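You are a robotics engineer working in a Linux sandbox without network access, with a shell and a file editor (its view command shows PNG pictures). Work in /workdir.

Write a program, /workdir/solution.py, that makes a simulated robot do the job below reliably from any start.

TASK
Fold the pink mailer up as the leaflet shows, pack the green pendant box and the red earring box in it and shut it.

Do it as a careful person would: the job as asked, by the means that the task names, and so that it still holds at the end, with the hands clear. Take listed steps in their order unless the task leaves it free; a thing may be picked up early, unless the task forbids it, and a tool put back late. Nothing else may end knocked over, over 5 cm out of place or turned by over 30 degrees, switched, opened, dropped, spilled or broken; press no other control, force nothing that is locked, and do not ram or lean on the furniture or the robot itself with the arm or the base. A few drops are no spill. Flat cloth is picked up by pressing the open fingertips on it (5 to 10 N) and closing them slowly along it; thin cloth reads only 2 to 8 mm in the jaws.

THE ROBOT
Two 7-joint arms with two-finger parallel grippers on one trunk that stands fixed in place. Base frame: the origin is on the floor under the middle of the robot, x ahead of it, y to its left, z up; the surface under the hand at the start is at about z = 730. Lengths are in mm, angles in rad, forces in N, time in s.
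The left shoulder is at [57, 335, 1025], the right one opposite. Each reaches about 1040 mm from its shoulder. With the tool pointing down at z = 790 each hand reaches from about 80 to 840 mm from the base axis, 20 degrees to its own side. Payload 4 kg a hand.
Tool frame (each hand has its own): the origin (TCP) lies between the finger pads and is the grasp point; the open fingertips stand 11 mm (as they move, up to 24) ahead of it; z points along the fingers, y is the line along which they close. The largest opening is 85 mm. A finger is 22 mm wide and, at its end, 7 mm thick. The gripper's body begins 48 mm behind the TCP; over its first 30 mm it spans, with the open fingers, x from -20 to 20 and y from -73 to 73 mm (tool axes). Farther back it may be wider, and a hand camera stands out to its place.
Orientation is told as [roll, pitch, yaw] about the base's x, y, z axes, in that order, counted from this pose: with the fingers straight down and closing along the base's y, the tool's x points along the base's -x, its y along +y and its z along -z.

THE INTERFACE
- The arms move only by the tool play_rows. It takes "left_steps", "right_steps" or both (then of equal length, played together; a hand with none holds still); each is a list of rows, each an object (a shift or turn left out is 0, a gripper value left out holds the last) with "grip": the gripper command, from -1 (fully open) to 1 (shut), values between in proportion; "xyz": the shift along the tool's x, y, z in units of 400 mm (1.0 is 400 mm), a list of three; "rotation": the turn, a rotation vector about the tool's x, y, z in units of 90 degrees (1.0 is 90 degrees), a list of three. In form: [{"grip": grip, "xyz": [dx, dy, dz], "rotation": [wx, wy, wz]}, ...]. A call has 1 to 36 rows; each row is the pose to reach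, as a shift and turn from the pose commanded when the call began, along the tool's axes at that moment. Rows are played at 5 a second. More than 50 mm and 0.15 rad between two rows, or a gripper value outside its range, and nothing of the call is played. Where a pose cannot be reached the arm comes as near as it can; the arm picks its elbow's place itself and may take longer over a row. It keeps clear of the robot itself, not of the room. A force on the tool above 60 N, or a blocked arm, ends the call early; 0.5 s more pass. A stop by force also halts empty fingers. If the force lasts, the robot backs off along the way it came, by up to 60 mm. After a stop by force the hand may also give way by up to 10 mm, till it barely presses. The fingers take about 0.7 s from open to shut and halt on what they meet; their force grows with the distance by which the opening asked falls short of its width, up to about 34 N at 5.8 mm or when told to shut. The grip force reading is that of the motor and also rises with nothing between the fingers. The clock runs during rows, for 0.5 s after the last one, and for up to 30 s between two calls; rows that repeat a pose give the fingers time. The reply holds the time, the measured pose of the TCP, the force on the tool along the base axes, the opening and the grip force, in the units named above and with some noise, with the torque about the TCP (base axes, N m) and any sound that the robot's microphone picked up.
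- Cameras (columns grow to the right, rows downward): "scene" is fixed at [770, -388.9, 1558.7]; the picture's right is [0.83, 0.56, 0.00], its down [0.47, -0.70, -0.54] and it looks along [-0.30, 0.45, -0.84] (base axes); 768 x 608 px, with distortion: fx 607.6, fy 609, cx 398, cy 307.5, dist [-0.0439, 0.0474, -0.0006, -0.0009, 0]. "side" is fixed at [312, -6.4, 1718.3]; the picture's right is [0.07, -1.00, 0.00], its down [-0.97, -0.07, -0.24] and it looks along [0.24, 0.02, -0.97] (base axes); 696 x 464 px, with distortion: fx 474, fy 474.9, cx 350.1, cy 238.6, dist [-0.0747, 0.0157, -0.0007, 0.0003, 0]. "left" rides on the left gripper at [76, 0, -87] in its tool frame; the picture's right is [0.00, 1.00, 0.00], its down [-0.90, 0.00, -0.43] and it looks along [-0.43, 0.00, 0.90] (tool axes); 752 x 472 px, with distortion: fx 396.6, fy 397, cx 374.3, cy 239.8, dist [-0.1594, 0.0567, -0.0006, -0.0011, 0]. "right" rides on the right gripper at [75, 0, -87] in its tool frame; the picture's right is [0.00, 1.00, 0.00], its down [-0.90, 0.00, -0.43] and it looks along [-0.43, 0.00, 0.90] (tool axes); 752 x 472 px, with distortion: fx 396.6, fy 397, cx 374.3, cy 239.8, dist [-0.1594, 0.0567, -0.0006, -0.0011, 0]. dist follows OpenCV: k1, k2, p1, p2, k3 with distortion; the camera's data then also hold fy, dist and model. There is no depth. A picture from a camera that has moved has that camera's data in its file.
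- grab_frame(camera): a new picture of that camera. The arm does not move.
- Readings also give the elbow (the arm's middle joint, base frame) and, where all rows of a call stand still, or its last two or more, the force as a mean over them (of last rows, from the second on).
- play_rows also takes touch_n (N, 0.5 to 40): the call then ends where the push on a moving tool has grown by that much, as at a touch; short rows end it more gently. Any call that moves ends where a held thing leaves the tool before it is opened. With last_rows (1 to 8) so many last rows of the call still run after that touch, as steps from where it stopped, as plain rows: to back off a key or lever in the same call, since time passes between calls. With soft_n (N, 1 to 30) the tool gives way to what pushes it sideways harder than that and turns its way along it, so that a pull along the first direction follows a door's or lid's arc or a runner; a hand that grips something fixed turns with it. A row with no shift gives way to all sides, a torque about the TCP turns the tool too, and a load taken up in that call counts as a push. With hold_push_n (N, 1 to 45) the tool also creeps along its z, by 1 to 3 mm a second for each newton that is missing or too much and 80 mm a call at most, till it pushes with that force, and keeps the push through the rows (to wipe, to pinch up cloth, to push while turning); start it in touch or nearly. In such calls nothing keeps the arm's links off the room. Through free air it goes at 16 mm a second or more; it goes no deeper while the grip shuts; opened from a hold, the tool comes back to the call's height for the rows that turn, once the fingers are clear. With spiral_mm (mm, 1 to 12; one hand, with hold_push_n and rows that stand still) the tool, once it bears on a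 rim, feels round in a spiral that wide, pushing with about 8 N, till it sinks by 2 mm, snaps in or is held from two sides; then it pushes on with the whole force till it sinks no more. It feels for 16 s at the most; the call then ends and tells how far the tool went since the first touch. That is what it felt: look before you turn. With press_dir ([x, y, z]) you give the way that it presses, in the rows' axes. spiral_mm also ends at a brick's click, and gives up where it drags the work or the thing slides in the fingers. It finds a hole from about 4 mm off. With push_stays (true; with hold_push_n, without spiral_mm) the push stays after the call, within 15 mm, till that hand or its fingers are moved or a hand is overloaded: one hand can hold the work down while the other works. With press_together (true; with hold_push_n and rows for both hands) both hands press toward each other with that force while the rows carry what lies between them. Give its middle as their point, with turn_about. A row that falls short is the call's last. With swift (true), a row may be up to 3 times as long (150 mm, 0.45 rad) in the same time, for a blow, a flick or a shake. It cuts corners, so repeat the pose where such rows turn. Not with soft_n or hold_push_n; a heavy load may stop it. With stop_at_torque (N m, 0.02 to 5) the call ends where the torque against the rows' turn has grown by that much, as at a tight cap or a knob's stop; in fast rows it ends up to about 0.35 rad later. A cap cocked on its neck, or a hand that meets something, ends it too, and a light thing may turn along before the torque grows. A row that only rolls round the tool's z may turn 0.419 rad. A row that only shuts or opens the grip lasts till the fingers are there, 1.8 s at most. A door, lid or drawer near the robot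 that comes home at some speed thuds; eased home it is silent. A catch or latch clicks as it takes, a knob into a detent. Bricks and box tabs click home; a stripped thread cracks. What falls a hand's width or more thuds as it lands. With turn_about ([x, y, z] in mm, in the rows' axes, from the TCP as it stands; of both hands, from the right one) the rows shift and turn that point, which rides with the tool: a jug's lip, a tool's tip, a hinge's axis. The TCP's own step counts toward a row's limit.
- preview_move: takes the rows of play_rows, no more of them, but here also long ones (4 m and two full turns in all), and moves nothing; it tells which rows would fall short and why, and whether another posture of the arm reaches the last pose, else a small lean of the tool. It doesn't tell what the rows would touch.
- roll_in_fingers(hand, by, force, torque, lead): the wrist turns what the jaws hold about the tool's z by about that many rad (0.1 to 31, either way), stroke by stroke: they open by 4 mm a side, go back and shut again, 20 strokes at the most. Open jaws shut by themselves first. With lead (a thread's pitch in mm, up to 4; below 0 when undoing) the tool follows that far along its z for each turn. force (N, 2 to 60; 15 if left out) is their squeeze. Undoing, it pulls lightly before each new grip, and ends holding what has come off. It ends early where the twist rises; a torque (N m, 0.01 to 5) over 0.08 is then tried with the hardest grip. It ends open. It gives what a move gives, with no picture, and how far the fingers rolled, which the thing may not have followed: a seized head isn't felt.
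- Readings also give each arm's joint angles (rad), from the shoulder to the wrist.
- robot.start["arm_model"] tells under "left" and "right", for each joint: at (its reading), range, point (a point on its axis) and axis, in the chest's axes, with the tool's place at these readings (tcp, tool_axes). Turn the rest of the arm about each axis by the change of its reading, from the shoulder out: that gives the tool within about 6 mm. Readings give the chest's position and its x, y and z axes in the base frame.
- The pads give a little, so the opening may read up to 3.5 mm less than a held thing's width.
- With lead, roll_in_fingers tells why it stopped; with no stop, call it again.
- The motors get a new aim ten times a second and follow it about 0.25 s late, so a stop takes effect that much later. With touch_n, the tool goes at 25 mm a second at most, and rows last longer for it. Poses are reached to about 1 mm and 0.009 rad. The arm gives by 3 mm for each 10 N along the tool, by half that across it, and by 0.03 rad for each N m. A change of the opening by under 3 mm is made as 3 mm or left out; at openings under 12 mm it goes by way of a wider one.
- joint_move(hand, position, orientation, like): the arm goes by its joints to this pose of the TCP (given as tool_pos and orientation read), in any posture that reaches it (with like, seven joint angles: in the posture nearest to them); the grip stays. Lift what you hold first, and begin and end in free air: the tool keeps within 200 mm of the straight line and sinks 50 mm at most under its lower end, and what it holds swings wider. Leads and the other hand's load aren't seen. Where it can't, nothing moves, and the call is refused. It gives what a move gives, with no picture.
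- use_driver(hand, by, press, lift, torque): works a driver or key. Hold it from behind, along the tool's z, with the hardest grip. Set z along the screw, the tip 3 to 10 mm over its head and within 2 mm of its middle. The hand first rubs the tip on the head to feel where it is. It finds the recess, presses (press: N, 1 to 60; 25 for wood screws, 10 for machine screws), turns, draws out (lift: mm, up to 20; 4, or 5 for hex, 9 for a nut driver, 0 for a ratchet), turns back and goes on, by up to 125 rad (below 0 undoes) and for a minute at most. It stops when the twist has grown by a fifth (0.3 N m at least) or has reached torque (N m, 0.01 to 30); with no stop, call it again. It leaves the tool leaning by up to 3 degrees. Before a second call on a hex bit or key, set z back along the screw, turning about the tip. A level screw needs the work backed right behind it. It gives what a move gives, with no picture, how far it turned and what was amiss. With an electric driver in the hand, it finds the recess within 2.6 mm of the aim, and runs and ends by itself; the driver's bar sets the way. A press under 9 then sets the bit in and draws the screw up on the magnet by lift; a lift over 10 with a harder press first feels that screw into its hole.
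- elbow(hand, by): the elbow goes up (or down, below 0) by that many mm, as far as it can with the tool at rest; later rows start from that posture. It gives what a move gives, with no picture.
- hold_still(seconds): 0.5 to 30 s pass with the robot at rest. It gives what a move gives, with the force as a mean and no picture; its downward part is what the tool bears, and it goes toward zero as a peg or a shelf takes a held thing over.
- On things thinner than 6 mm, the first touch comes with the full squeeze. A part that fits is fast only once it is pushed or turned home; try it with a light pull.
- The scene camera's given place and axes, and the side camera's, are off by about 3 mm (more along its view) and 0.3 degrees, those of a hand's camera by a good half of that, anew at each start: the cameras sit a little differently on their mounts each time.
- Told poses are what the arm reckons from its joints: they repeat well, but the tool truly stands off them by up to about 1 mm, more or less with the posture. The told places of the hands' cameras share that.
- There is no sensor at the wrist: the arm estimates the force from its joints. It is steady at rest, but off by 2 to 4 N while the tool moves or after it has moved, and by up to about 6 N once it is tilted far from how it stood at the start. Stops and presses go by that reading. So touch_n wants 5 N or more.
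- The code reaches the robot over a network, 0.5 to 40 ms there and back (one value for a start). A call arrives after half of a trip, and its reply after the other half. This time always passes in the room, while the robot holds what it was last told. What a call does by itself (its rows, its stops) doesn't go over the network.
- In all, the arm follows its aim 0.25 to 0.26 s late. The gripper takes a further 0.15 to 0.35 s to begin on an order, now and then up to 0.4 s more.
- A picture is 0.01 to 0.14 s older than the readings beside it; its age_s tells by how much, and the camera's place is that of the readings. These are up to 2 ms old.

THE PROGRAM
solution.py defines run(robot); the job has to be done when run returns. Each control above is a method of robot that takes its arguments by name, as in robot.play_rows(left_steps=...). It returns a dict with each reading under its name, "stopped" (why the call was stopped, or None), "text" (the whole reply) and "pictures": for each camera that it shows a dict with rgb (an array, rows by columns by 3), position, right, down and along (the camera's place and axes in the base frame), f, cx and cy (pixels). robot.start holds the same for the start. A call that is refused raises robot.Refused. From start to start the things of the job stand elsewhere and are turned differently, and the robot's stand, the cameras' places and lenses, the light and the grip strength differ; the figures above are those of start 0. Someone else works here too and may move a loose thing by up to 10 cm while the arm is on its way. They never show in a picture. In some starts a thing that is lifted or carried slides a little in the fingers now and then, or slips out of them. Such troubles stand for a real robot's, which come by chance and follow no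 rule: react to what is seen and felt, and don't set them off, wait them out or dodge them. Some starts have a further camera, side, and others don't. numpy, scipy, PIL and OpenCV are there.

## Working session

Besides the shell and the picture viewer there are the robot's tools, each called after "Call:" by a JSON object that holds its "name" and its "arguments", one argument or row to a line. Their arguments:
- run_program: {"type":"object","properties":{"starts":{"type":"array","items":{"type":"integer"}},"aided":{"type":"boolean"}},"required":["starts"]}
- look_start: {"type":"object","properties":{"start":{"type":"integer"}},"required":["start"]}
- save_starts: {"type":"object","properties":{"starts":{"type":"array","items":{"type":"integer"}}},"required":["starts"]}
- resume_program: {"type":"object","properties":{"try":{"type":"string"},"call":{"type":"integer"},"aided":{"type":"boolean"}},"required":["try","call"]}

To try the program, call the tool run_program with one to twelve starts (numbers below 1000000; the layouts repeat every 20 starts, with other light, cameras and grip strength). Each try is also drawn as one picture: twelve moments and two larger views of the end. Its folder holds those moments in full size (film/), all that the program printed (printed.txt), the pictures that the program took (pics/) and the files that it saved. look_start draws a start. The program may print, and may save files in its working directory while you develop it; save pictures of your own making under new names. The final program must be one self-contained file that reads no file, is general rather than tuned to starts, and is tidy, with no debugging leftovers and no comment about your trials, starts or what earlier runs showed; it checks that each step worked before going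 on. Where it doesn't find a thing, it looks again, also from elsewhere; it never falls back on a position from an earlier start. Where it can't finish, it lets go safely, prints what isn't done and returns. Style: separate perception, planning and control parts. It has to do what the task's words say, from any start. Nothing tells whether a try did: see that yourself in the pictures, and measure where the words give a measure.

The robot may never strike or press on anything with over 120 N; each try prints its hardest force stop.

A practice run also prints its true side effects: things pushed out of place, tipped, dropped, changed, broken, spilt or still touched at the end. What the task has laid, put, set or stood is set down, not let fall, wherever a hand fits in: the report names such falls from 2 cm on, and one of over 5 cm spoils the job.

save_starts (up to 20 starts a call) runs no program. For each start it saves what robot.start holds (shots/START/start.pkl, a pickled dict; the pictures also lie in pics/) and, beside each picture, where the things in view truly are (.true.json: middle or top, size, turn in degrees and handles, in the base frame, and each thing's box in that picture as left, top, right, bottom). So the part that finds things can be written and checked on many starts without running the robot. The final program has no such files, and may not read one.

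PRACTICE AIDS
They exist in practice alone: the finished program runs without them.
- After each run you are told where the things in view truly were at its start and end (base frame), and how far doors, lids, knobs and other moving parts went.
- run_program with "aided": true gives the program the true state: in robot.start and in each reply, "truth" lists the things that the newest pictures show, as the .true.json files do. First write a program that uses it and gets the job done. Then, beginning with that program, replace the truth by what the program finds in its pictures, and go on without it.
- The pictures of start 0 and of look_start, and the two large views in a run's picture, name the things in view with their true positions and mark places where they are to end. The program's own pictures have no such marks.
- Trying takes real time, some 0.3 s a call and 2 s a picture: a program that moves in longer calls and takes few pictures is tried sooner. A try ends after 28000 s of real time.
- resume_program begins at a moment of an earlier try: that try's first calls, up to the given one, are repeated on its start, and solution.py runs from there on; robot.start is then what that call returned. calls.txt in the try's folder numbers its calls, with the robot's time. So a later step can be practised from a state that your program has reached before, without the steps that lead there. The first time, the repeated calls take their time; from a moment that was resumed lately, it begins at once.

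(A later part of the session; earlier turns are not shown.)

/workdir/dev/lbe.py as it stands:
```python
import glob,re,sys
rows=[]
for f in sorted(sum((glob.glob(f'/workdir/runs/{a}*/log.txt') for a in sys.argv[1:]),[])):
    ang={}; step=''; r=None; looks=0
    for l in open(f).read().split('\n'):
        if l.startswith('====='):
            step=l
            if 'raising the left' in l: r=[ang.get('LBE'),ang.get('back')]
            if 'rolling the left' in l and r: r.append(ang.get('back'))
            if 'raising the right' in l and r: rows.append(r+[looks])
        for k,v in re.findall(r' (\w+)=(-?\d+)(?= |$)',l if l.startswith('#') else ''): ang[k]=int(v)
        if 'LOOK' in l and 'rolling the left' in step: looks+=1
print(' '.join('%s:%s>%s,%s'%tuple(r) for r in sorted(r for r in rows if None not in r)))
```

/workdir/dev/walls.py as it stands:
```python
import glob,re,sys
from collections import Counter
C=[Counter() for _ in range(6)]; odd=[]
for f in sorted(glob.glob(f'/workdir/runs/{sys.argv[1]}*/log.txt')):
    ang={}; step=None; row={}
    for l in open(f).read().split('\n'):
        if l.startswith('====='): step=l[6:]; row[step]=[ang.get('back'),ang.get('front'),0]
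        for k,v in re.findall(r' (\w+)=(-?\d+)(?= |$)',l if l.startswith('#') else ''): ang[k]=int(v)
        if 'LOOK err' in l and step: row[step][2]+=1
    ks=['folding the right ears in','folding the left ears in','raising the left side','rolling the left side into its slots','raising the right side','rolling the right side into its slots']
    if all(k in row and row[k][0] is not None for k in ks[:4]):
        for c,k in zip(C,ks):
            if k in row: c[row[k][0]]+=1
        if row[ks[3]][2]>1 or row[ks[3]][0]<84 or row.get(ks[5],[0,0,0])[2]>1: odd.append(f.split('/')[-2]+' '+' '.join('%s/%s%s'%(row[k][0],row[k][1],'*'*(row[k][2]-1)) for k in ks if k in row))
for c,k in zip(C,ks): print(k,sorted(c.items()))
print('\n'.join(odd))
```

```bash
cd /workdir/dev; python3 walls.py 067 | tail -4; python3 lbe.py 067; ./mkd.sh; mkdir -p /tmp/dev_I; cp a_head.py p_see.py p_eyes.py b_pose.py c_plan.py d_ctl.py e_steps.py /workdir/solution.py /tmp/dev_I/; cd /workdir; grep -c "Spy\|pickle\|truth\|open(" solution.py; grep -n "^ *#\|  # " solution.py; grep -n -i "trial\|earlier run\|debug\|todo\|start [0-9]" solution.py; python3 -m pyflakes solution.py 2>&1 | head; wc solution.py; awk '{ if (length>m) m=length } END {print m}' solution.py; diff /tmp/dev_H/solution.py solution.py
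```

```text
rolling the left side into its slots [(86, 4)]
raising the right side [(86, 1), (87, 1), (88, 1), (91, 1)]
rolling the right side into its slots [(87, 1), (88, 2), (90, 1)]
067_start101 86/88 78/79 86/79 86/79** 91/90 90/88
87:86>86,1 90:86>86,1 90:86>86,1 90:86>86,3
ok
0
77:# ---------------------------------------------------------------- perception: the shapes of the things
211:# ---------------------------------------------------------------- perception: pictures and fits
461:# ---------------------------------------------------------------- planning: hand poses and reach
560:# ---------------------------------------------------------------- planning: where to work
611:# ---------------------------------------------------------------- planning: the hands' ways
612:# They are told in the mailer's frame and for the right hand; the left one takes their mirror images.
897:# ---------------------------------------------------------------- control
1086:# ---------------------------------------------------------------- the job
1093:# Folds as (least, usual, most).
python3.13: No module named pyflakes
 1702 10121 85728 solution.py
144
1091c1091
< GOES, ROUNDS = 3, 9
---
> SPARE_ROUNDS = 6
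1106c1106
<         self.seated, self.clicks_before = set(), {}
---
>         self.seated, self.clicks_before, self.propped = set(), {}, False
1370a1371
>         """Folds in those of a side's ears that stand out. With the other side's in, pushes the back wall upright."""
1373,1374c1374,1375
<         self.hold_down(OTHER[hand], floor_hold_way(), 36)
<         for way_in, ear in ((1, "front ear"), (-1, "back ear")):
---
>         self.hold_down(OTHER[hand], floor_hold_way(), 40)
>         for way_in, ear, last in ((1, "front ear", 156), (-1, "back ear", 163)):
1376c1377
<                 way = ear_way(way_in, 156 + 4 * failed)
---
>                 way = ear_way(way_in, last + 3 * failed)
1387a1389,1393
>     def square_back_wall(self):
>         """A back wall that leans out lifts its ear, which props the rolled left side up over its slots."""
>         self.propped = False
>         self.fold_ears(RIGHT, 0)
> 
1435a1442
>         self.propped = not self.seated
1615c1622
< Step = namedtuple("Step", "name action folds check", defaults=[lambda: True])
---
> Step = namedtuple("Step", "name action folds check goes", defaults=[lambda: True, 3])
1633c1640
<                                 {outer: ROLLED, inner: TURNED_IN}, partial(self.seated.__contains__, side))]
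---
>                                 {outer: ROLLED, inner: TURNED_IN}, partial(self.seated.__contains__, side), goes=7)]
1653a1661,1662
>         if self.propped and self.mailer["left outer wall"] > ROLLED[0]:
>             return self.square_back_wall
1664c1673
<         for _ in range(ROUNDS):
---
>         for _ in range(step.goes + SPARE_ROUNDS):
1680c1689
<             if failed == GOES:
---
>             if failed == step.goes:
```

Call:
{"name": "run_program", "arguments": {
  "starts": [260,261,262,263,264,265,266,267,268,269,270,271]
}}

```text
start 260: the program ran to its end; ended at 718 s after 365 calls; force stops 0; side effects: none; picture: runs/068_start260/film.png
truly, at the start (base frame, mm): pink mailer middle [476.0, 122.0, 731.0], turned -133.0 degrees; green pendant box middle [685.0, -174.0, 740.0], turned -107.0 degrees; pink mailer inside top [479.0, 119.0, 733.0], turned -133.0 degrees; red earring box middle [548.0, -150.0, 741.0], turned -92.0 degrees; pink mailer left inner wall middle [605.0, 258.0, 731.0], turned to 0.0 degrees (shut 90.0, open 0.0); pink mailer left wall top middle [581.0, 232.0, 731.0], turned to 0.0 degrees (shut 90.0, open 0.0); pink mailer left front ear middle [486.0, 256.0, 731.0], turned to -0.0 degrees (shut 90.0, open 0.0); pink mailer left outer wall middle [556.0, 206.0, 731.0], turned to -0.0 degrees (shut 90.0, open 0.0); folded teal t-shirt middle [515.0, -301.0, 760.0], turned -89.0 degrees; pink mailer right lid wing middle [535.0, -66.0, 731.0], turned to 0.0 degrees (shut 90.0, open 0.0); blue t-shirt middle [637.0, 502.0, 757.0], its own corners (two of the hem, then the upper outer ends) [[686.0, 557.0, 769.0], [688.0, 406.0, 736.0], [542.0, 487.0, 735.0], [669.0, 576.0, 761.0]],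 the middle of its top edge [683.0, 568.0, 736.0], 25% lying open; folded teal t-shirt middle [523.0, -298.0, 740.0], turned -91.0 degrees; shirt tray middle [540.0, 494.0, 750.0], turned -90.0 degrees; pink mailer left back ear middle [610.0, 139.0, 731.0], turned to 0.0 degrees (shut 90.0, open 0.0); purple t-shirt middle [446.0, 485.0, 754.0], its own corners (two of the hem, then the upper outer ends) [[402.0, 507.0, 735.0], [434.0, 503.0, 736.0], [384.0, 516.0, 737.0], [477.0, 432.0, 735.0]], the middle of its top edge [453.0, 554.0, 736.0], 28% lying open; pink mailer right back ear middle [467.0, -12.0, 731.0], turned to 0.0 degrees (shut 90.0, open 0.0)
truly, at the end (base frame, mm): pink mailer middle [396.0, 72.0, 731.0], turned -90.0 degrees; green pendant box middle [397.0, 109.0, 743.0], turned -90.0 degrees; pink mailer inside top [400.0, 72.0, 733.0], turned -90.0 degrees; red earring box middle [396.0, 36.0, 744.0], turned -1.0 degrees; pink mailer right wall top middle [396.0, -8.0, 796.0], turned to 93.0 degrees (shut 90.0, open 0.0); pink mailer left wall top middle [396.0, 152.0, 796.0], turned to 92.6 degrees (shut 90.0, open 0.0); pink mailer right outer wall middle [396.0, -12.0, 764.0], turned to 89.6 degrees (shut 90.0, open 0.0); pink mailer right front ear middle [365.0, -8.0, 763.0], turned to 89.5 degrees (shut 90.0, open 0.0); pink mailer right lid wing middle [397.0, 0.0, 770.0], turned to 90.2 degrees (shut 90.0, open 0.0); pink mailer right inner wall middle [396.0, -5.0, 764.0], turned to 86.4 degrees (shut 90.0, open 0.0); pink mailer right back ear middle [425.0, -8.0, 762.0], turned to 89.5 degrees (shut 90.0, open 0.0); pink mailer left front ear middle [366.0, 152.0, 763.0], turned to 89.5 degrees (shut 90.0, open 0.0); pink mailer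 left outer wall middle [396.0, 155.0, 764.0], turned to 89.6 degrees (shut 90.0, open 0.0); pink mailer left inner wall middle [396.0, 148.0, 764.0], turned to 86.8 degrees (shut 90.0, open 0.0); pink mailer left lid wing middle [398.0, 143.0, 770.0], turned to 92.8 degrees (shut 90.0, open 0.0); pink mailer left back ear middle [426.0, 152.0, 762.0], turned to 89.5 degrees (shut 90.0, open 0.0)
truly, parts that move: pink mailer left inner wall turns from 90 (shut) to 0 (open) degrees: 0 at the start, 0 to 109.1 on the way, 86.8 at the end; pink mailer left wall top turns from 90 (shut) to 0 (open) degrees: 0 at the start, -5.4 to 96.3 on the way, 92.6 at the end; pink mailer left front ear turns from 90 (shut) to 0 (open) degrees: -0 at the start, -35.5 to 158.9 on the way, 89.5 at the end; pink mailer left outer wall turns from 90 (shut) to 0 (open) degrees: -0 at the start, -0.2 to 90.4 on the way, 89.6 at the end; pink mailer right lid wing turns from 90 (shut) to 0 (open) degrees: 0 at the start, -0.4 to 155 on the way, 90.2 at the end; pink mailer left back ear turns from 90 (shut) to 0 (open) degrees: 0 at the start, -27.9 to 150.4 on the way, 89.5 at the end; pink mailer right back ear turns from 90 (shut) to 0 (open) degrees: 0 at the start, -27.9 to 156.7 on the way, 89.5 at the end; pink mailer back wall turns from 90 (shut) to 0 (open) degrees: -0 at the start, -0 to 148.4 on the way, 91.1 at the end
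While raising the front wall: stopped in row 4 (right hand): the held thing left the tool.
The mailer is folded, packed and shut.

start 261: the program ran to its end; ended at 730 s after 369 calls; force stops 0; side effects: none; picture: runs/068_start261/film.png
truly, at the start (base frame, mm): pink mailer middle [406.0, 69.0, 731.0], turned -117.0 degrees; green pendant box middle [649.0, -181.0, 740.0], turned -78.0 degrees; pink mailer inside top [410.0, 67.0, 733.0], turned -117.0 degrees; red earring box middle [519.0, -159.0, 741.0], turned -90.0 degrees; folded teal t-shirt middle [465.0, -302.0, 760.0], turned -89.0 degrees; folded teal t-shirt middle [473.0, -298.0, 740.0], turned -91.0 degrees; pink mailer right lid wing middle [515.0, -95.0, 731.0], turned to 0.0 degrees (shut 90.0, open 0.0); pink mailer left outer wall middle [460.0, 172.0, 731.0], turned to -0.0 degrees (shut 90.0, open 0.0); pink mailer left wall top middle [476.0, 204.0, 731.0], turned to 0.0 degrees (shut 90.0, open 0.0); pink mailer left front ear middle [378.0, 200.0, 731.0], turned to -0.0 degrees (shut 90.0, open 0.0); pink mailer left inner wall middle [492.0, 235.0, 731.0], turned to 0.0 degrees (shut 90.0, open 0.0); pink mailer left back ear middle [530.0, 122.0, 731.0], turned to 0.0 degrees (shut 90.0, open 0.0); pink mailer front wall middle [330.0, 109.0, 731.0], turned to 0.0 degrees (shut 90.0, open 0.0); pink mailer tuck flap middle [631.0, -47.0, 731.0], turned to -0.0 degrees (shut 90.0, open 0.0); pink mailer right back ear middle [434.0, -62.0, 731.0], turned to 0.0 degrees (shut 90.0, open 0.0); pink mailer back wall middle [483.0, 29.0, 731.0], turned to -0.0 degrees (shut 90.0, open 0.0)
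truly, at the end (base frame, mm): pink mailer middle [409.0, 71.0, 731.0], turned -90.0 degrees; green pendant box middle [412.0, 105.0, 743.0], turned -90.0 degrees; pink mailer inside top [413.0, 71.0, 733.0], turned -90.0 degrees; red earring box middle [412.0, 35.0, 744.0], turned -1.0 degrees; pink mailer right wall top middle [409.0, -9.0, 796.0], turned to 93.1 degrees (shut 90.0, open 0.0); pink mailer right outer wall middle [409.0, -13.0, 764.0], turned to 89.6 degrees (shut 90.0, open 0.0); pink mailer left wall top middle [409.0, 151.0, 796.0], turned to 92.6 degrees (shut 90.0, open 0.0); pink mailer right inner wall middle [409.0, -6.0, 764.0], turned to 86.3 degrees (shut 90.0, open 0.0); pink mailer right front ear middle [378.0, -9.0, 763.0], turned to 89.5 degrees (shut 90.0, open 0.0); pink mailer right lid wing middle [410.0, 0.0, 770.0], turned to 93.0 degrees (shut 90.0, open 0.0); pink mailer right back ear middle [438.0, -9.0, 762.0], turned to 89.5 degrees (shut 90.0, open 0.0); pink mailer left front ear middle [379.0, 151.0, 763.0], turned to 89.5 degrees (shut 90.0, open 0.0); pink mailer left outer wall middle [409.0, 154.0, 764.0], turned to 89.6 degrees (shut 90.0, open 0.0); pink mailer left inner wall middle [409.0, 147.0, 764.0], turned to 86.8 degrees (shut 90.0, open 0.0); pink mailer left lid wing middle [411.0, 143.0, 770.0], turned to 90.8 degrees (shut 90.0, open 0.0); pink mailer left back ear middle [439.0, 151.0, 762.0], turned to 89.5 degrees (shut 90.0, open 0.0)
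truly, parts that move: pink mailer right lid wing turns from 90 (shut) to 0 (open) degrees: 0 at the start, -0.3 to 159.5 on the way, 93 at the end; pink mailer left outer wall turns from 90 (shut) to 0 (open) degrees: -0 at the start, -0.2 to 90.4 on the way, 89.6 at the end; pink mailer left wall top turns from 90 (shut) to 0 (open) degrees: 0 at the start, -5.3 to 95.5 on the way, 92.6 at the end; pink mailer left front ear turns from 90 (shut) to 0 (open) degrees: -0 at the start, -40.5 to 157.4 on the way, 89.5 at the end; pink mailer left inner wall turns from 90 (shut) to 0 (open) degrees: 0 at the start, 0 to 109.7 on the way, 86.8 at the end; pink mailer left back ear turns from 90 (shut) to 0 (open) degrees: 0 at the start, -27.8 to 152.7 on the way, 89.5 at the end; pink mailer front wall turns from 90 (shut) to 0 (open) degrees: 0 at the start, 0 to 151.9 on the way, 89.2 at the end; pink mailer tuck flap turns from 90 (shut) to 0 (open) degrees: -0 at the start, -0 to 130.8 on the way, 88.3 at the end
The mailer is folded, packed and shut.

start 262: the program ran to its end; ended at 688 s after 347 calls; force stops 0; side effects: none; picture: runs/068_start262/film.png
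truly, at the start (base frame, mm): pink mailer middle [532.0, 44.0, 731.0], turned -85.0 degrees; green pendant box middle [741.0, -230.0, 740.0], turned -79.0 degrees; pink mailer inside top [536.0, 45.0, 733.0], turned -85.0 degrees; red earring box middle [640.0, -184.0, 741.0], turned -93.0 degrees; folded teal t-shirt middle [565.0, -352.0, 760.0], turned -89.0 degrees; folded teal t-shirt middle [573.0, -348.0, 740.0], turned -91.0 degrees; pink mailer right inner wall middle [548.0, -142.0, 731.0], turned to 0.0 degrees (shut 90.0, open 0.0); pink mailer right wall top middle [545.0, -107.0, 731.0], turned to 0.0 degrees (shut 90.0, open 0.0); pink mailer left front ear middle [438.0, 140.0, 731.0], turned to -0.0 degrees (shut 90.0, open 0.0); pink mailer left outer wall middle [521.0, 160.0, 731.0], turned to -0.0 degrees (shut 90.0, open 0.0); pink mailer right outer wall middle [542.0, -71.0, 731.0], turned to -0.0 degrees (shut 90.0, open 0.0); pink mailer left wall top middle [518.0, 196.0, 731.0], turned to 0.0 degrees (shut 90.0, open 0.0); pink mailer front wall middle [446.0, 37.0, 731.0], turned to 0.0 degrees (shut 90.0, open 0.0); pink mailer left inner wall middle [515.0, 231.0, 731.0], turned to 0.0 degrees (shut 90.0, open 0.0); pink mailer right front ear middle [456.0, -67.0, 731.0], turned to -0.0 degrees (shut 90.0, open 0.0); pink mailer right back ear middle [626.0, -52.0, 731.0], turned to 0.0 degrees (shut 90.0, open 0.0)
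truly, at the end (base frame, mm): pink mailer middle [433.0, 36.0, 731.0], turned -91.0 degrees; green pendant box middle [436.0, 72.0, 743.0], turned -91.0 degrees; pink mailer inside top [437.0, 36.0, 733.0], turned -91.0 degrees; red earring box middle [434.0, 1.0, 744.0], turned -92.0 degrees; pink mailer right wall top middle [431.0, -44.0, 796.0], turned to 93.1 degrees (shut 90.0, open 0.0); pink mailer right outer wall middle [431.0, -47.0, 764.0], turned to 89.6 degrees (shut 90.0, open 0.0); pink mailer left wall top middle [435.0, 116.0, 796.0], turned to 92.5 degrees (shut 90.0, open 0.0); pink mailer right inner wall middle [431.0, -40.0, 764.0], turned to 86.2 degrees (shut 90.0, open 0.0); pink mailer right front ear middle [400.0, -43.0, 763.0], turned to 89.5 degrees (shut 90.0, open 0.0); pink mailer right lid wing middle [432.0, -34.0, 770.0], turned to 94.8 degrees (shut 90.0, open 0.0); pink mailer right back ear middle [460.0, -45.0, 762.0], turned to 89.5 degrees (shut 90.0, open 0.0); pink mailer left front ear middle [404.0, 117.0, 763.0], turned to 89.5 degrees (shut 90.0, open 0.0); pink mailer left outer wall middle [435.0, 120.0, 764.0], turned to 89.6 degrees (shut 90.0, open 0.0); pink mailer left inner wall middle [434.0, 112.0, 764.0], turned to 86.8 degrees (shut 90.0, open 0.0); pink mailer left lid wing middle [436.0, 108.0, 770.0], turned to 90.5 degrees (shut 90.0, open 0.0); pink mailer left back ear middle [464.0, 115.0, 762.0], turned to 89.5 degrees (shut 90.0, open 0.0)
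truly, parts that move: pink mailer right inner wall turns from 90 (shut) to 0 (open) degrees: 0 at the start, 0 to 108.5 on the way, 86.2 at the end; pink mailer right wall top turns from 90 (shut) to 0 (open) degrees: 0 at the start, -5.2 to 101.3 on the way, 93.1 at the end; pink mailer left front ear turns from 90 (shut) to 0 (open) degrees: -0 at the start, -38.3 to 155.9 on the way, 89.5 at the end; pink mailer left outer wall turns from 90 (shut) to 0 (open) degrees: -0 at the start, -0.3 to 90.4 on the way, 89.6 at the end; pink mailer right outer wall turns from 90 (shut) to 0 (open) degrees: -0 at the start, -0.1 to 90.4 on the way, 89.6 at the end; pink mailer left wall top turns from 90 (shut) to 0 (open) degrees: 0 at the start, -4.3 to 94.5 on the way, 92.5 at the end; pink mailer front wall turns from 90 (shut) to 0 (open) degrees: 0 at the start, 0 to 151.3 on the way, 89.2 at the end; pink mailer left inner wall turns from 90 (shut) to 0 (open) degrees: 0 at the start, 0 to 109.3 on the way, 86.8 at the end
The mailer is folded, packed and shut.

start 263: the program ran to its end; ended at 731 s after 376 calls; force stops 0; side effects: none; picture: runs/068_start263/film.png
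truly, at the start (base frame, mm): pink mailer middle [339.0, 101.0, 731.0], turned -75.0 degrees; green pendant box middle [572.0, -133.0, 740.0], turned -82.0 degrees; pink mailer inside top [342.0, 102.0, 733.0], turned -75.0 degrees; red earring box middle [485.0, -147.0, 741.0], turned -80.0 degrees; pink mailer left lid wing middle [479.0, 239.0, 731.0], turned to 0.0 degrees (shut 90.0, open 0.0); folded teal t-shirt middle [415.0, -302.0, 760.0], turned -89.0 degrees; pink mailer tuck flap middle [582.0, 167.0, 731.0], turned to -0.0 degrees (shut 90.0, open 0.0); folded teal t-shirt middle [423.0, -298.0, 740.0], turned -91.0 degrees; blue t-shirt middle [538.0, 502.0, 757.0], its own corners (two of the hem, then the upper outer ends) [[586.0, 557.0, 769.0], [588.0, 406.0, 736.0], [442.0, 487.0, 735.0], [569.0, 576.0, 761.0]], the middle of its top edge [583.0, 568.0, 736.0], 25% lying open; pink mailer lid middle [504.0, 146.0, 731.0], turned to -0.0 degrees (shut 90.0, open 0.0); pink mailer left back ear middle [394.0, 224.0, 731.0], turned to 0.0 degrees (shut 90.0, open 0.0); shirt tray middle [440.0, 494.0, 750.0], turned -90.0 degrees; pink mailer back wall middle [422.0, 124.0, 731.0], turned to -0.0 degrees (shut 90.0, open 0.0); pink mailer right inner wall middle [387.0, -79.0, 731.0], turned to 0.0 degrees (shut 90.0, open 0.0); pink mailer right lid wing middle [529.0, 53.0, 731.0], turned to 0.0 degrees (shut 90.0, open 0.0); purple t-shirt middle [346.0, 485.0, 754.0], its own corners (two of the hem, then the upper outer ends) [[302.0, 507.0, 735.0], [334.0, 503.0, 736.0], [284.0, 516.0, 737.0], [377.0, 431.0, 735.0]], the middle of its top edge [354.0, 554.0, 736.0], 28% lying open
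truly, at the end (base frame, mm): pink mailer middle [403.0, 72.0, 731.0], turned -92.0 degrees; green pendant box middle [406.0, 108.0, 743.0], turned -92.0 degrees; pink mailer inside top [407.0, 72.0, 733.0], turned -92.0 degrees; red earring box middle [405.0, 36.0, 744.0], turned -93.0 degrees; pink mailer right wall top middle [400.0, -8.0, 796.0], turned to 93.0 degrees (shut 90.0, open 0.0); pink mailer right outer wall middle [400.0, -12.0, 764.0], turned to 89.6 degrees (shut 90.0, open 0.0); pink mailer right inner wall middle [400.0, -4.0, 764.0], turned to 86.4 degrees (shut 90.0, open 0.0); pink mailer right lid wing middle [402.0, 1.0, 770.0], turned to 93.0 degrees (shut 90.0, open 0.0); pink mailer left wall top middle [406.0, 152.0, 796.0], turned to 92.4 degrees (shut 90.0, open 0.0); pink mailer right back ear middle [430.0, -9.0, 762.0], turned to 89.5 degrees (shut 90.0, open 0.0); pink mailer right front ear middle [370.0, -7.0, 763.0], turned to 89.5 degrees (shut 90.0, open 0.0); pink mailer left front ear middle [375.0, 153.0, 763.0], turned to 89.5 degrees (shut 90.0, open 0.0); pink mailer left outer wall middle [406.0, 155.0, 764.0], turned to 89.6 degrees (shut 90.0, open 0.0); pink mailer left inner wall middle [406.0, 148.0, 764.0], turned to 87.0 degrees (shut 90.0, open 0.0); pink mailer left lid wing middle [407.0, 143.0, 770.0], turned to 92.7 degrees (shut 90.0, open 0.0); folded teal t-shirt middle [415.0, -302.0, 760.0], turned -89.0 degrees
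truly, parts that move: pink mailer left lid wing turns from 90 (shut) to 0 (open) degrees: 0 at the start, 0 to 159.2 on the way, 92.7 at the end; pink mailer tuck flap turns from 90 (shut) to 0 (open) degrees: -0 at the start, -0 to 128.2 on the way, 88.3 at the end; pink mailer lid turns from 90 (shut) to 0 (open) degrees: -0 at the start, -4.1 to 91.4 on the way, 91.3 at the end; pink mailer left back ear turns from 90 (shut) to 0 (open) degrees: 0 at the start, -27.9 to 152.2 on the way, 89.5 at the end; pink mailer back wall turns from 90 (shut) to 0 (open) degrees: -0 at the start, -0 to 148.4 on the way, 91.2 at the end; pink mailer right inner wall turns from 90 (shut) to 0 (open) degrees: 0 at the start, 0 to 109 on the way, 86.4 at the end; pink mailer right lid wing turns from 90 (shut) to 0 (open) degrees: 0 at the start, -0.3 to 159.5 on the way, 93 at the end; pink mailer right outer wall turns from 90 (shut) to 0 (open) degrees: -0 at the start, -0.7 to 90.4 on the way, 89.6 at the end
The mailer is folded, packed and shut.

start 264: the program ran to its end; ended at 699 s after 346 calls; force stops 0; side effects: none; picture: runs/068_start264/film.png
truly, at the start (base frame, mm): pink mailer middle [384.0, 232.0, 731.0], turned -106.0 degrees; green pendant box middle [606.0, 4.0, 740.0], turned -99.0 degrees; pink mailer inside top [387.0, 231.0, 733.0], turned -106.0 degrees; red earring box middle [485.0, -1.0, 741.0], turned -95.0 degrees; folded teal t-shirt middle [465.0, -152.0, 760.0], turned -89.0 degrees; folded teal t-shirt middle [473.0, -148.0, 740.0], turned -91.0 degrees; pink mailer right lid wing middle [523.0, 93.0, 731.0], turned to 0.0 degrees (shut 90.0, open 0.0); pink mailer right back ear middle [437.0, 109.0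, 731.0], turned to 0.0 degrees (shut 90.0, open 0.0); pink mailer right inner wall middle [333.0, 52.0, 731.0], turned to 0.0 degrees (shut 90.0, open 0.0); pink mailer right wall top middle [342.0, 86.0, 731.0], turned to 0.0 degrees (shut 90.0, open 0.0); pink mailer right outer wall middle [352.0, 120.0, 731.0], turned to -0.0 degrees (shut 90.0, open 0.0); pink mailer left outer wall middle [415.0, 343.0, 731.0], turned to -0.0 degrees (shut 90.0, open 0.0); pink mailer left back ear middle [494.0, 309.0, 731.0], turned to 0.0 degrees (shut 90.0, open 0.0); pink mailer left wall top middle [425.0, 378.0, 731.0], turned to 0.0 degrees (shut 90.0, open 0.0); pink mailer left inner wall middle [434.0, 412.0, 731.0], turned to 0.0 degrees (shut 90.0, open 0.0); pink mailer back wall middle [467.0, 208.0, 731.0], turned to -0.0 degrees (shut 90.0, open 0.0)
truly, at the end (base frame, mm): pink mailer middle [419.0, 224.0, 731.0], turned -90.0 degrees; green pendant box middle [421.0, 260.0, 743.0], turned -90.0 degrees; pink mailer inside top [423.0, 224.0, 733.0], turned -90.0 degrees; red earring box middle [422.0, 189.0, 744.0], turned 0.0 degrees; pink mailer right wall top middle [419.0, 144.0, 796.0], turned to 92.9 degrees (shut 90.0, open 0.0); pink mailer right outer wall middle [419.0, 141.0, 764.0], turned to 89.6 degrees (shut 90.0, open 0.0); pink mailer left wall top middle [419.0, 304.0, 796.0], turned to 92.6 degrees (shut 90.0, open 0.0); pink mailer right front ear middle [388.0, 144.0, 763.0], turned to 89.5 degrees (shut 90.0, open 0.0); pink mailer right inner wall middle [419.0, 148.0, 764.0], turned to 86.4 degrees (shut 90.0, open 0.0); pink mailer right lid wing middle [420.0, 154.0, 770.0], turned to 93.4 degrees (shut 90.0, open 0.0); pink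 mailer right back ear middle [448.0, 144.0, 762.0], turned to 89.5 degrees (shut 90.0, open 0.0); pink mailer left front ear middle [388.0, 304.0, 763.0], turned to 89.5 degrees (shut 90.0, open 0.0); pink mailer left outer wall middle [419.0, 308.0, 764.0], turned to 89.6 degrees (shut 90.0, open 0.0); pink mailer left inner wall middle [419.0, 300.0, 764.0], turned to 86.8 degrees (shut 90.0, open 0.0); pink mailer left lid wing middle [420.0, 294.0, 770.0], turned to 94.8 degrees (shut 90.0, open 0.0); pink mailer left back ear middle [448.0, 304.0, 762.0], turned to 89.5 degrees (shut 90.0, open 0.0)
truly, parts that move: pink mailer right lid wing turns from 90 (shut) to 0 (open) degrees: 0 at the start, -0.3 to 160.8 on the way, 93.4 at the end; pink mailer right back ear turns from 90 (shut) to 0 (open) degrees: 0 at the start, -27.1 to 161 on the way, 89.5 at the end; pink mailer right inner wall turns from 90 (shut) to 0 (open) degrees: 0 at the start, -0.1 to 109.2 on the way, 86.4 at the end; pink mailer right wall top turns from 90 (shut) to 0 (open) degrees: 0 at the start, -5 to 101.4 on the way, 92.9 at the end; pink mailer right outer wall turns from 90 (shut) to 0 (open) degrees: -0 at the start, -0.3 to 90.4 on the way, 89.6 at the end; pink mailer left outer wall turns from 90 (shut) to 0 (open) degrees: -0 at the start, -0 to 90.4 on the way, 89.6 at the end; pink mailer left back ear turns from 90 (shut) to 0 (open) degrees: 0 at the start, -27.1 to 154.3 on the way, 89.5 at the end; pink mailer left wall top turns from 90 (shut) to 0 (open) degrees: 0 at the start, -4.8 to 95.1 on the way, 92.6 at the end
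The mailer is folded, packed and shut.

start 265: the program ran to its end; ended at 639 s after 316 calls; force stops 0; side effects: none; picture: runs/068_start265/film.png
truly, at the start (base frame, mm): pink mailer middle [342.0, 219.0, 731.0], turned -117.0 degrees; green pendant box middle [581.0, -44.0, 740.0], turned -64.0 degrees; pink mailer inside top [346.0, 217.0, 733.0], turned -117.0 degrees; red earring box middle [498.0, -37.0, 741.0], turned -88.0 degrees; folded teal t-shirt middle [415.0, -202.0, 760.0], turned -89.0 degrees; pink mailer right lid wing middle [451.0, 56.0, 731.0], turned to 0.0 degrees (shut 90.0, open 0.0); pink mailer right back ear middle [371.0, 88.0, 731.0], turned to 0.0 degrees (shut 90.0, open 0.0); folded teal t-shirt middle [423.0, -198.0, 740.0], turned -91.0 degrees; pink mailer left inner wall middle [427.0, 386.0, 731.0], turned to 0.0 degrees (shut 90.0, open 0.0); pink mailer right inner wall middle [257.0, 52.0, 731.0], turned to 0.0 degrees (shut 90.0, open 0.0); pink mailer right wall top middle [273.0, 84.0, 731.0], turned to 0.0 degrees (shut 90.0, open 0.0); pink mailer left wall top middle [411.0, 354.0, 731.0], turned to 0.0 degrees (shut 90.0, open 0.0); blue t-shirt middle [538.0, 602.0, 757.0], its own corners (two of the hem, then the upper outer ends) [[586.0, 657.0, 769.0], [588.0, 506.0, 736.0], [442.0, 587.0, 735.0], [569.0, 676.0, 761.0]], the middle of its top edge [583.0, 668.0, 736.0], 25% lying open; pink mailer right outer wall middle [289.0, 116.0, 731.0], turned to -0.0 degrees (shut 90.0, open 0.0); pink mailer left outer wall middle [394.0, 322.0, 731.0], turned to -0.0 degrees (shut 90.0, open 0.0); pink mailer left back ear middle [465.0, 273.0, 731.0], turned to 0.0 degrees (shut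 90.0, open 0.0)
truly, at the end (base frame, mm): pink mailer middle [364.0, 220.0, 785.0], turned -85.0 degrees; green pendant box middle [581.0, -44.0, 740.0], turned -64.0 degrees; pink mailer inside top [366.0, 220.0, 782.0], turned -85.0 degrees; red earring box middle [596.0, -136.0, 741.0], turned -90.0 degrees; pink mailer right front ear middle [403.0, 143.0, 816.0], turned to 89.5 degrees (shut 90.0, open 0.0); pink mailer left front ear middle [388.0, 302.0, 816.0], turned to 89.5 degrees (shut 90.0, open 0.0); pink mailer front wall middle [396.0, 223.0, 840.0], turned to 90.2 degrees (shut 90.0, open 0.0); pink mailer right outer wall middle [405.0, 140.0, 786.0], turned to 89.6 degrees (shut 90.0, open 0.0); pink mailer right inner wall middle [405.0, 147.0, 786.0], turned to 93.5 degrees (shut 90.0, open 0.0); pink mailer right wall top middle [437.0, 146.0, 786.0], turned to 85.8 degrees (shut 90.0, open 0.0); pink mailer left outer wall middle [389.0, 306.0, 786.0], turned to 89.6 degrees (shut 90.0, open 0.0); pink mailer left inner wall middle [390.0, 299.0, 786.0], turned to 86.9 degrees (shut 90.0, open 0.0); pink mailer left wall top middle [421.0, 306.0, 786.0], turned to 92.4 degrees (shut 90.0, open 0.0); pink mailer right back ear middle [403.0, 143.0, 755.0], turned to 89.5 degrees (shut 90.0, open 0.0); pink mailer left back ear middle [388.0, 302.0, 755.0], turned to 89.5 degrees (shut 90.0, open 0.0); pink mailer right lid wing middle [491.0, 135.0, 732.0], turned to 0.7 degrees (shut 90.0, open 0.0)
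truly, parts that move: pink mailer right lid wing turns from 90 (shut) to 0 (open) degrees: 0 at the start, -1.1 to 0.7 on the way, 0.7 at the end; pink mailer right back ear turns from 90 (shut) to 0 (open) degrees: 0 at the start, -27.8 to 158.1 on the way, 89.5 at the end; pink mailer left inner wall turns from 90 (shut) to 0 (open) degrees: 0 at the start, -0.1 to 110.4 on the way, 86.9 at the end; pink mailer right inner wall turns from 90 (shut) to 0 (open) degrees: 0 at the start, 0 to 107.3 on the way, 93.5 at the end; pink mailer right wall top turns from 90 (shut) to 0 (open) degrees: 0 at the start, -4.9 to 99.3 on the way, 85.8 at the end; pink mailer left wall top turns from 90 (shut) to 0 (open) degrees: 0 at the start, -5.2 to 96.6 on the way, 92.4 at the end; pink mailer right outer wall turns from 90 (shut) to 0 (open) degrees: -0 at the start, -0.3 to 90.4 on the way, 89.6 at the end; pink mailer left outer wall turns from 90 (shut) to 0 (open) degrees: -0 at the start, -0 to 90.4 on the way, 89.6 at the end
While rolling the right side into its slots: a hand met something.
While rolling the right side into its slots: a hand met something.
Stopped: the mailer is not to be seen. Not done: rolling the right side into its slots, packing the green pendant box, packing the red earring box, folding the flap and the left wing, folding the right wing, shutting the lid.

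start 266: the program ran to its end; ended at 739 s after 375 calls; force stops 0; side effects: none; picture: runs/068_start266/film.png
truly, at the start (base frame, mm): pink mailer middle [354.0, -13.0, 731.0], turned -100.0 degrees; green pendant box middle [598.0, -216.0, 740.0], turned -80.0 degrees; pink mailer inside top [358.0, -14.0, 733.0], turned -100.0 degrees; red earring box middle [469.0, -209.0, 741.0], turned -90.0 degrees; folded teal t-shirt middle [415.0, -352.0, 760.0], turned -89.0 degrees; folded teal t-shirt middle [423.0, -348.0, 740.0], turned -91.0 degrees; pink mailer left outer wall middle [374.0, 101.0, 731.0], turned to -0.0 degrees (shut 90.0, open 0.0); pink mailer back wall middle [439.0, -28.0, 731.0], turned to -0.0 degrees (shut 90.0, open 0.0); pink mailer left back ear middle [456.0, 74.0, 731.0], turned to 0.0 degrees (shut 90.0, open 0.0); pink mailer left wall top middle [381.0, 136.0, 731.0], turned to 0.0 degrees (shut 90.0, open 0.0); pink mailer front wall middle [269.0, 2.0, 731.0], turned to 0.0 degrees (shut 90.0, open 0.0); pink mailer left front ear middle [288.0, 104.0, 731.0], turned to -0.0 degrees (shut 90.0, open 0.0); pink mailer left inner wall middle [387.0, 171.0, 731.0], turned to 0.0 degrees (shut 90.0, open 0.0); pink mailer right outer wall middle [333.0, -127.0, 731.0], turned to -0.0 degrees (shut 90.0, open 0.0); pink mailer left lid wing middle [540.0, 51.0, 731.0], turned to 0.0 degrees (shut 90.0, open 0.0); pink mailer lid middle [523.0, -43.0, 731.0], turned to -0.0 degrees (shut 90.0, open 0.0)
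truly, at the end (base frame, mm): pink mailer middle [408.0, 32.0, 731.0], turned -90.0 degrees; green pendant box middle [408.0, 66.0, 743.0], turned -90.0 degrees; pink mailer inside top [412.0, 32.0, 733.0], turned -90.0 degrees; red earring box middle [409.0, -5.0, 744.0], turned 0.0 degrees; pink mailer right wall top middle [408.0, -48.0, 796.0], turned to 93.0 degrees (shut 90.0, open 0.0); pink mailer right outer wall middle [408.0, -51.0, 764.0], turned to 89.6 degrees (shut 90.0, open 0.0); pink mailer left wall top middle [408.0, 112.0, 796.0], turned to 92.8 degrees (shut 90.0, open 0.0); pink mailer right front ear middle [377.0, -48.0, 763.0], turned to 89.5 degrees (shut 90.0, open 0.0); pink mailer right lid wing middle [409.0, -39.0, 770.0], turned to 91.7 degrees (shut 90.0, open 0.0); pink mailer right inner wall middle [408.0, -44.0, 764.0], turned to 86.4 degrees (shut 90.0, open 0.0); pink mailer right back ear middle [437.0, -48.0, 762.0], turned to 89.5 degrees (shut 90.0, open 0.0); pink mailer left front ear middle [377.0, 112.0, 763.0], turned to 89.5 degrees (shut 90.0, open 0.0); pink mailer left outer wall middle [408.0, 116.0, 764.0], turned to 89.6 degrees (shut 90.0, open 0.0); pink mailer left inner wall middle [408.0, 109.0, 764.0], turned to 86.6 degrees (shut 90.0, open 0.0); pink mailer left lid wing middle [409.0, 103.0, 770.0], turned to 92.0 degrees (shut 90.0, open 0.0); pink mailer left back ear middle [437.0, 112.0, 762.0], turned to 89.5 degrees (shut 90.0, open 0.0)
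truly, parts that move: pink mailer left outer wall turns from 90 (shut) to 0 (open) degrees: -0 at the start, -0.1 to 90.4 on the way, 89.6 at the end; pink mailer back wall turns from 90 (shut) to 0 (open) degrees: -0 at the start, -0 to 148.3 on the way, 91.2 at the end; pink mailer left back ear turns from 90 (shut) to 0 (open) degrees: 0 at the start, -27.8 to 150.4 on the way, 89.5 at the end; pink mailer left wall top turns from 90 (shut) to 0 (open) degrees: 0 at the start, -4.7 to 98.2 on the way, 92.8 at the end; pink mailer front wall turns from 90 (shut) to 0 (open) degrees: 0 at the start, 0 to 151.6 on the way, 89.2 at the end; pink mailer left front ear turns from 90 (shut) to 0 (open) degrees: -0 at the start, -39.4 to 157.6 on the way, 89.5 at the end; pink mailer left inner wall turns from 90 (shut) to 0 (open) degrees: 0 at the start, 0 to 109.1 on the way, 86.6 at the end; pink mailer right outer wall turns from 90 (shut) to 0 (open) degrees: -0 at the start, -0.6 to 90.4 on the way, 89.6 at the end
The mailer is folded, packed and shut.

start 267: the program ran to its end; ended at 676 s after 328 calls; force stops 0; side effects: none; picture: runs/068_start267/film.png
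truly, at the start (base frame, mm): pink mailer middle [438.0, 137.0, 731.0], turned -69.0 degrees; green pendant box middle [657.0, -90.0, 740.0], turned -118.0 degrees; pink mailer inside top [442.0, 138.0, 733.0], turned -69.0 degrees; red earring box middle [570.0, -110.0, 741.0], turned -89.0 degrees; pink mailer left back ear middle [480.0, 264.0, 731.0], turned to 0.0 degrees (shut 90.0, open 0.0); pink mailer back wall middle [519.0, 168.0, 731.0], turned to -0.0 degrees (shut 90.0, open 0.0); pink mailer left lid wing middle [563.0, 288.0, 731.0], turned to 0.0 degrees (shut 90.0, open 0.0); pink mailer left outer wall middle [396.0, 245.0, 731.0], turned to -0.0 degrees (shut 90.0, open 0.0); pink mailer left wall top middle [383.0, 278.0, 731.0], turned to 0.0 degrees (shut 90.0, open 0.0); pink mailer lid middle [598.0, 199.0, 731.0], turned to -0.0 degrees (shut 90.0, open 0.0); pink mailer left inner wall middle [371.0, 311.0, 731.0], turned to 0.0 degrees (shut 90.0, open 0.0); pink mailer left front ear middle [321.0, 203.0, 731.0], turned to -0.0 degrees (shut 90.0, open 0.0); pink mailer right back ear middle [555.0, 71.0, 731.0], turned to 0.0 degrees (shut 90.0, open 0.0); pink mailer tuck flap middle [674.0, 228.0, 731.0], turned to -0.0 degrees (shut 90.0, open 0.0); pink mailer front wall middle [358.0, 106.0, 731.0], turned to 0.0 degrees (shut 90.0, open 0.0); pink mailer right lid wing middle [633.0, 109.0, 731.0], turned to 0.0 degrees (shut 90.0, open 0.0)
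truly, at the end (base frame, mm): pink mailer middle [388.0, 110.0, 731.0], turned -91.0 degrees; green pendant box middle [390.0, 144.0, 743.0], turned -92.0 degrees; pink mailer inside top [392.0, 110.0, 733.0], turned -91.0 degrees; red earring box middle [389.0, 71.0, 744.0], turned -1.0 degrees; pink mailer right wall top middle [386.0, 30.0, 796.0], turned to 92.7 degrees (shut 90.0, open 0.0); pink mailer left wall top middle [390.0, 190.0, 796.0], turned to 93.0 degrees (shut 90.0, open 0.0); pink mailer right outer wall middle [386.0, 27.0, 764.0], turned to 89.6 degrees (shut 90.0, open 0.0); pink mailer right lid wing middle [388.0, 38.0, 770.0], turned to 91.1 degrees (shut 90.0, open 0.0); pink mailer right inner wall middle [387.0, 34.0, 764.0], turned to 86.6 degrees (shut 90.0, open 0.0); pink mailer left front ear middle [360.0, 191.0, 763.0], turned to 89.5 degrees (shut 90.0, open 0.0); pink mailer right back ear middle [416.0, 29.0, 762.0], turned to 89.5 degrees (shut 90.0, open 0.0); pink mailer right front ear middle [356.0, 31.0, 763.0], turned to 89.5 degrees (shut 90.0, open 0.0); pink mailer left outer wall middle [391.0, 194.0, 764.0], turned to 89.6 degrees (shut 90.0, open 0.0); pink mailer left inner wall middle [390.0, 186.0, 764.0], turned to 86.4 degrees (shut 90.0, open 0.0); pink mailer left lid wing middle [392.0, 180.0, 770.0], turned to 94.3 degrees (shut 90.0, open 0.0); pink mailer left back ear middle [420.0, 189.0, 762.0], turned to 89.5 degrees (shut 90.0, open 0.0)
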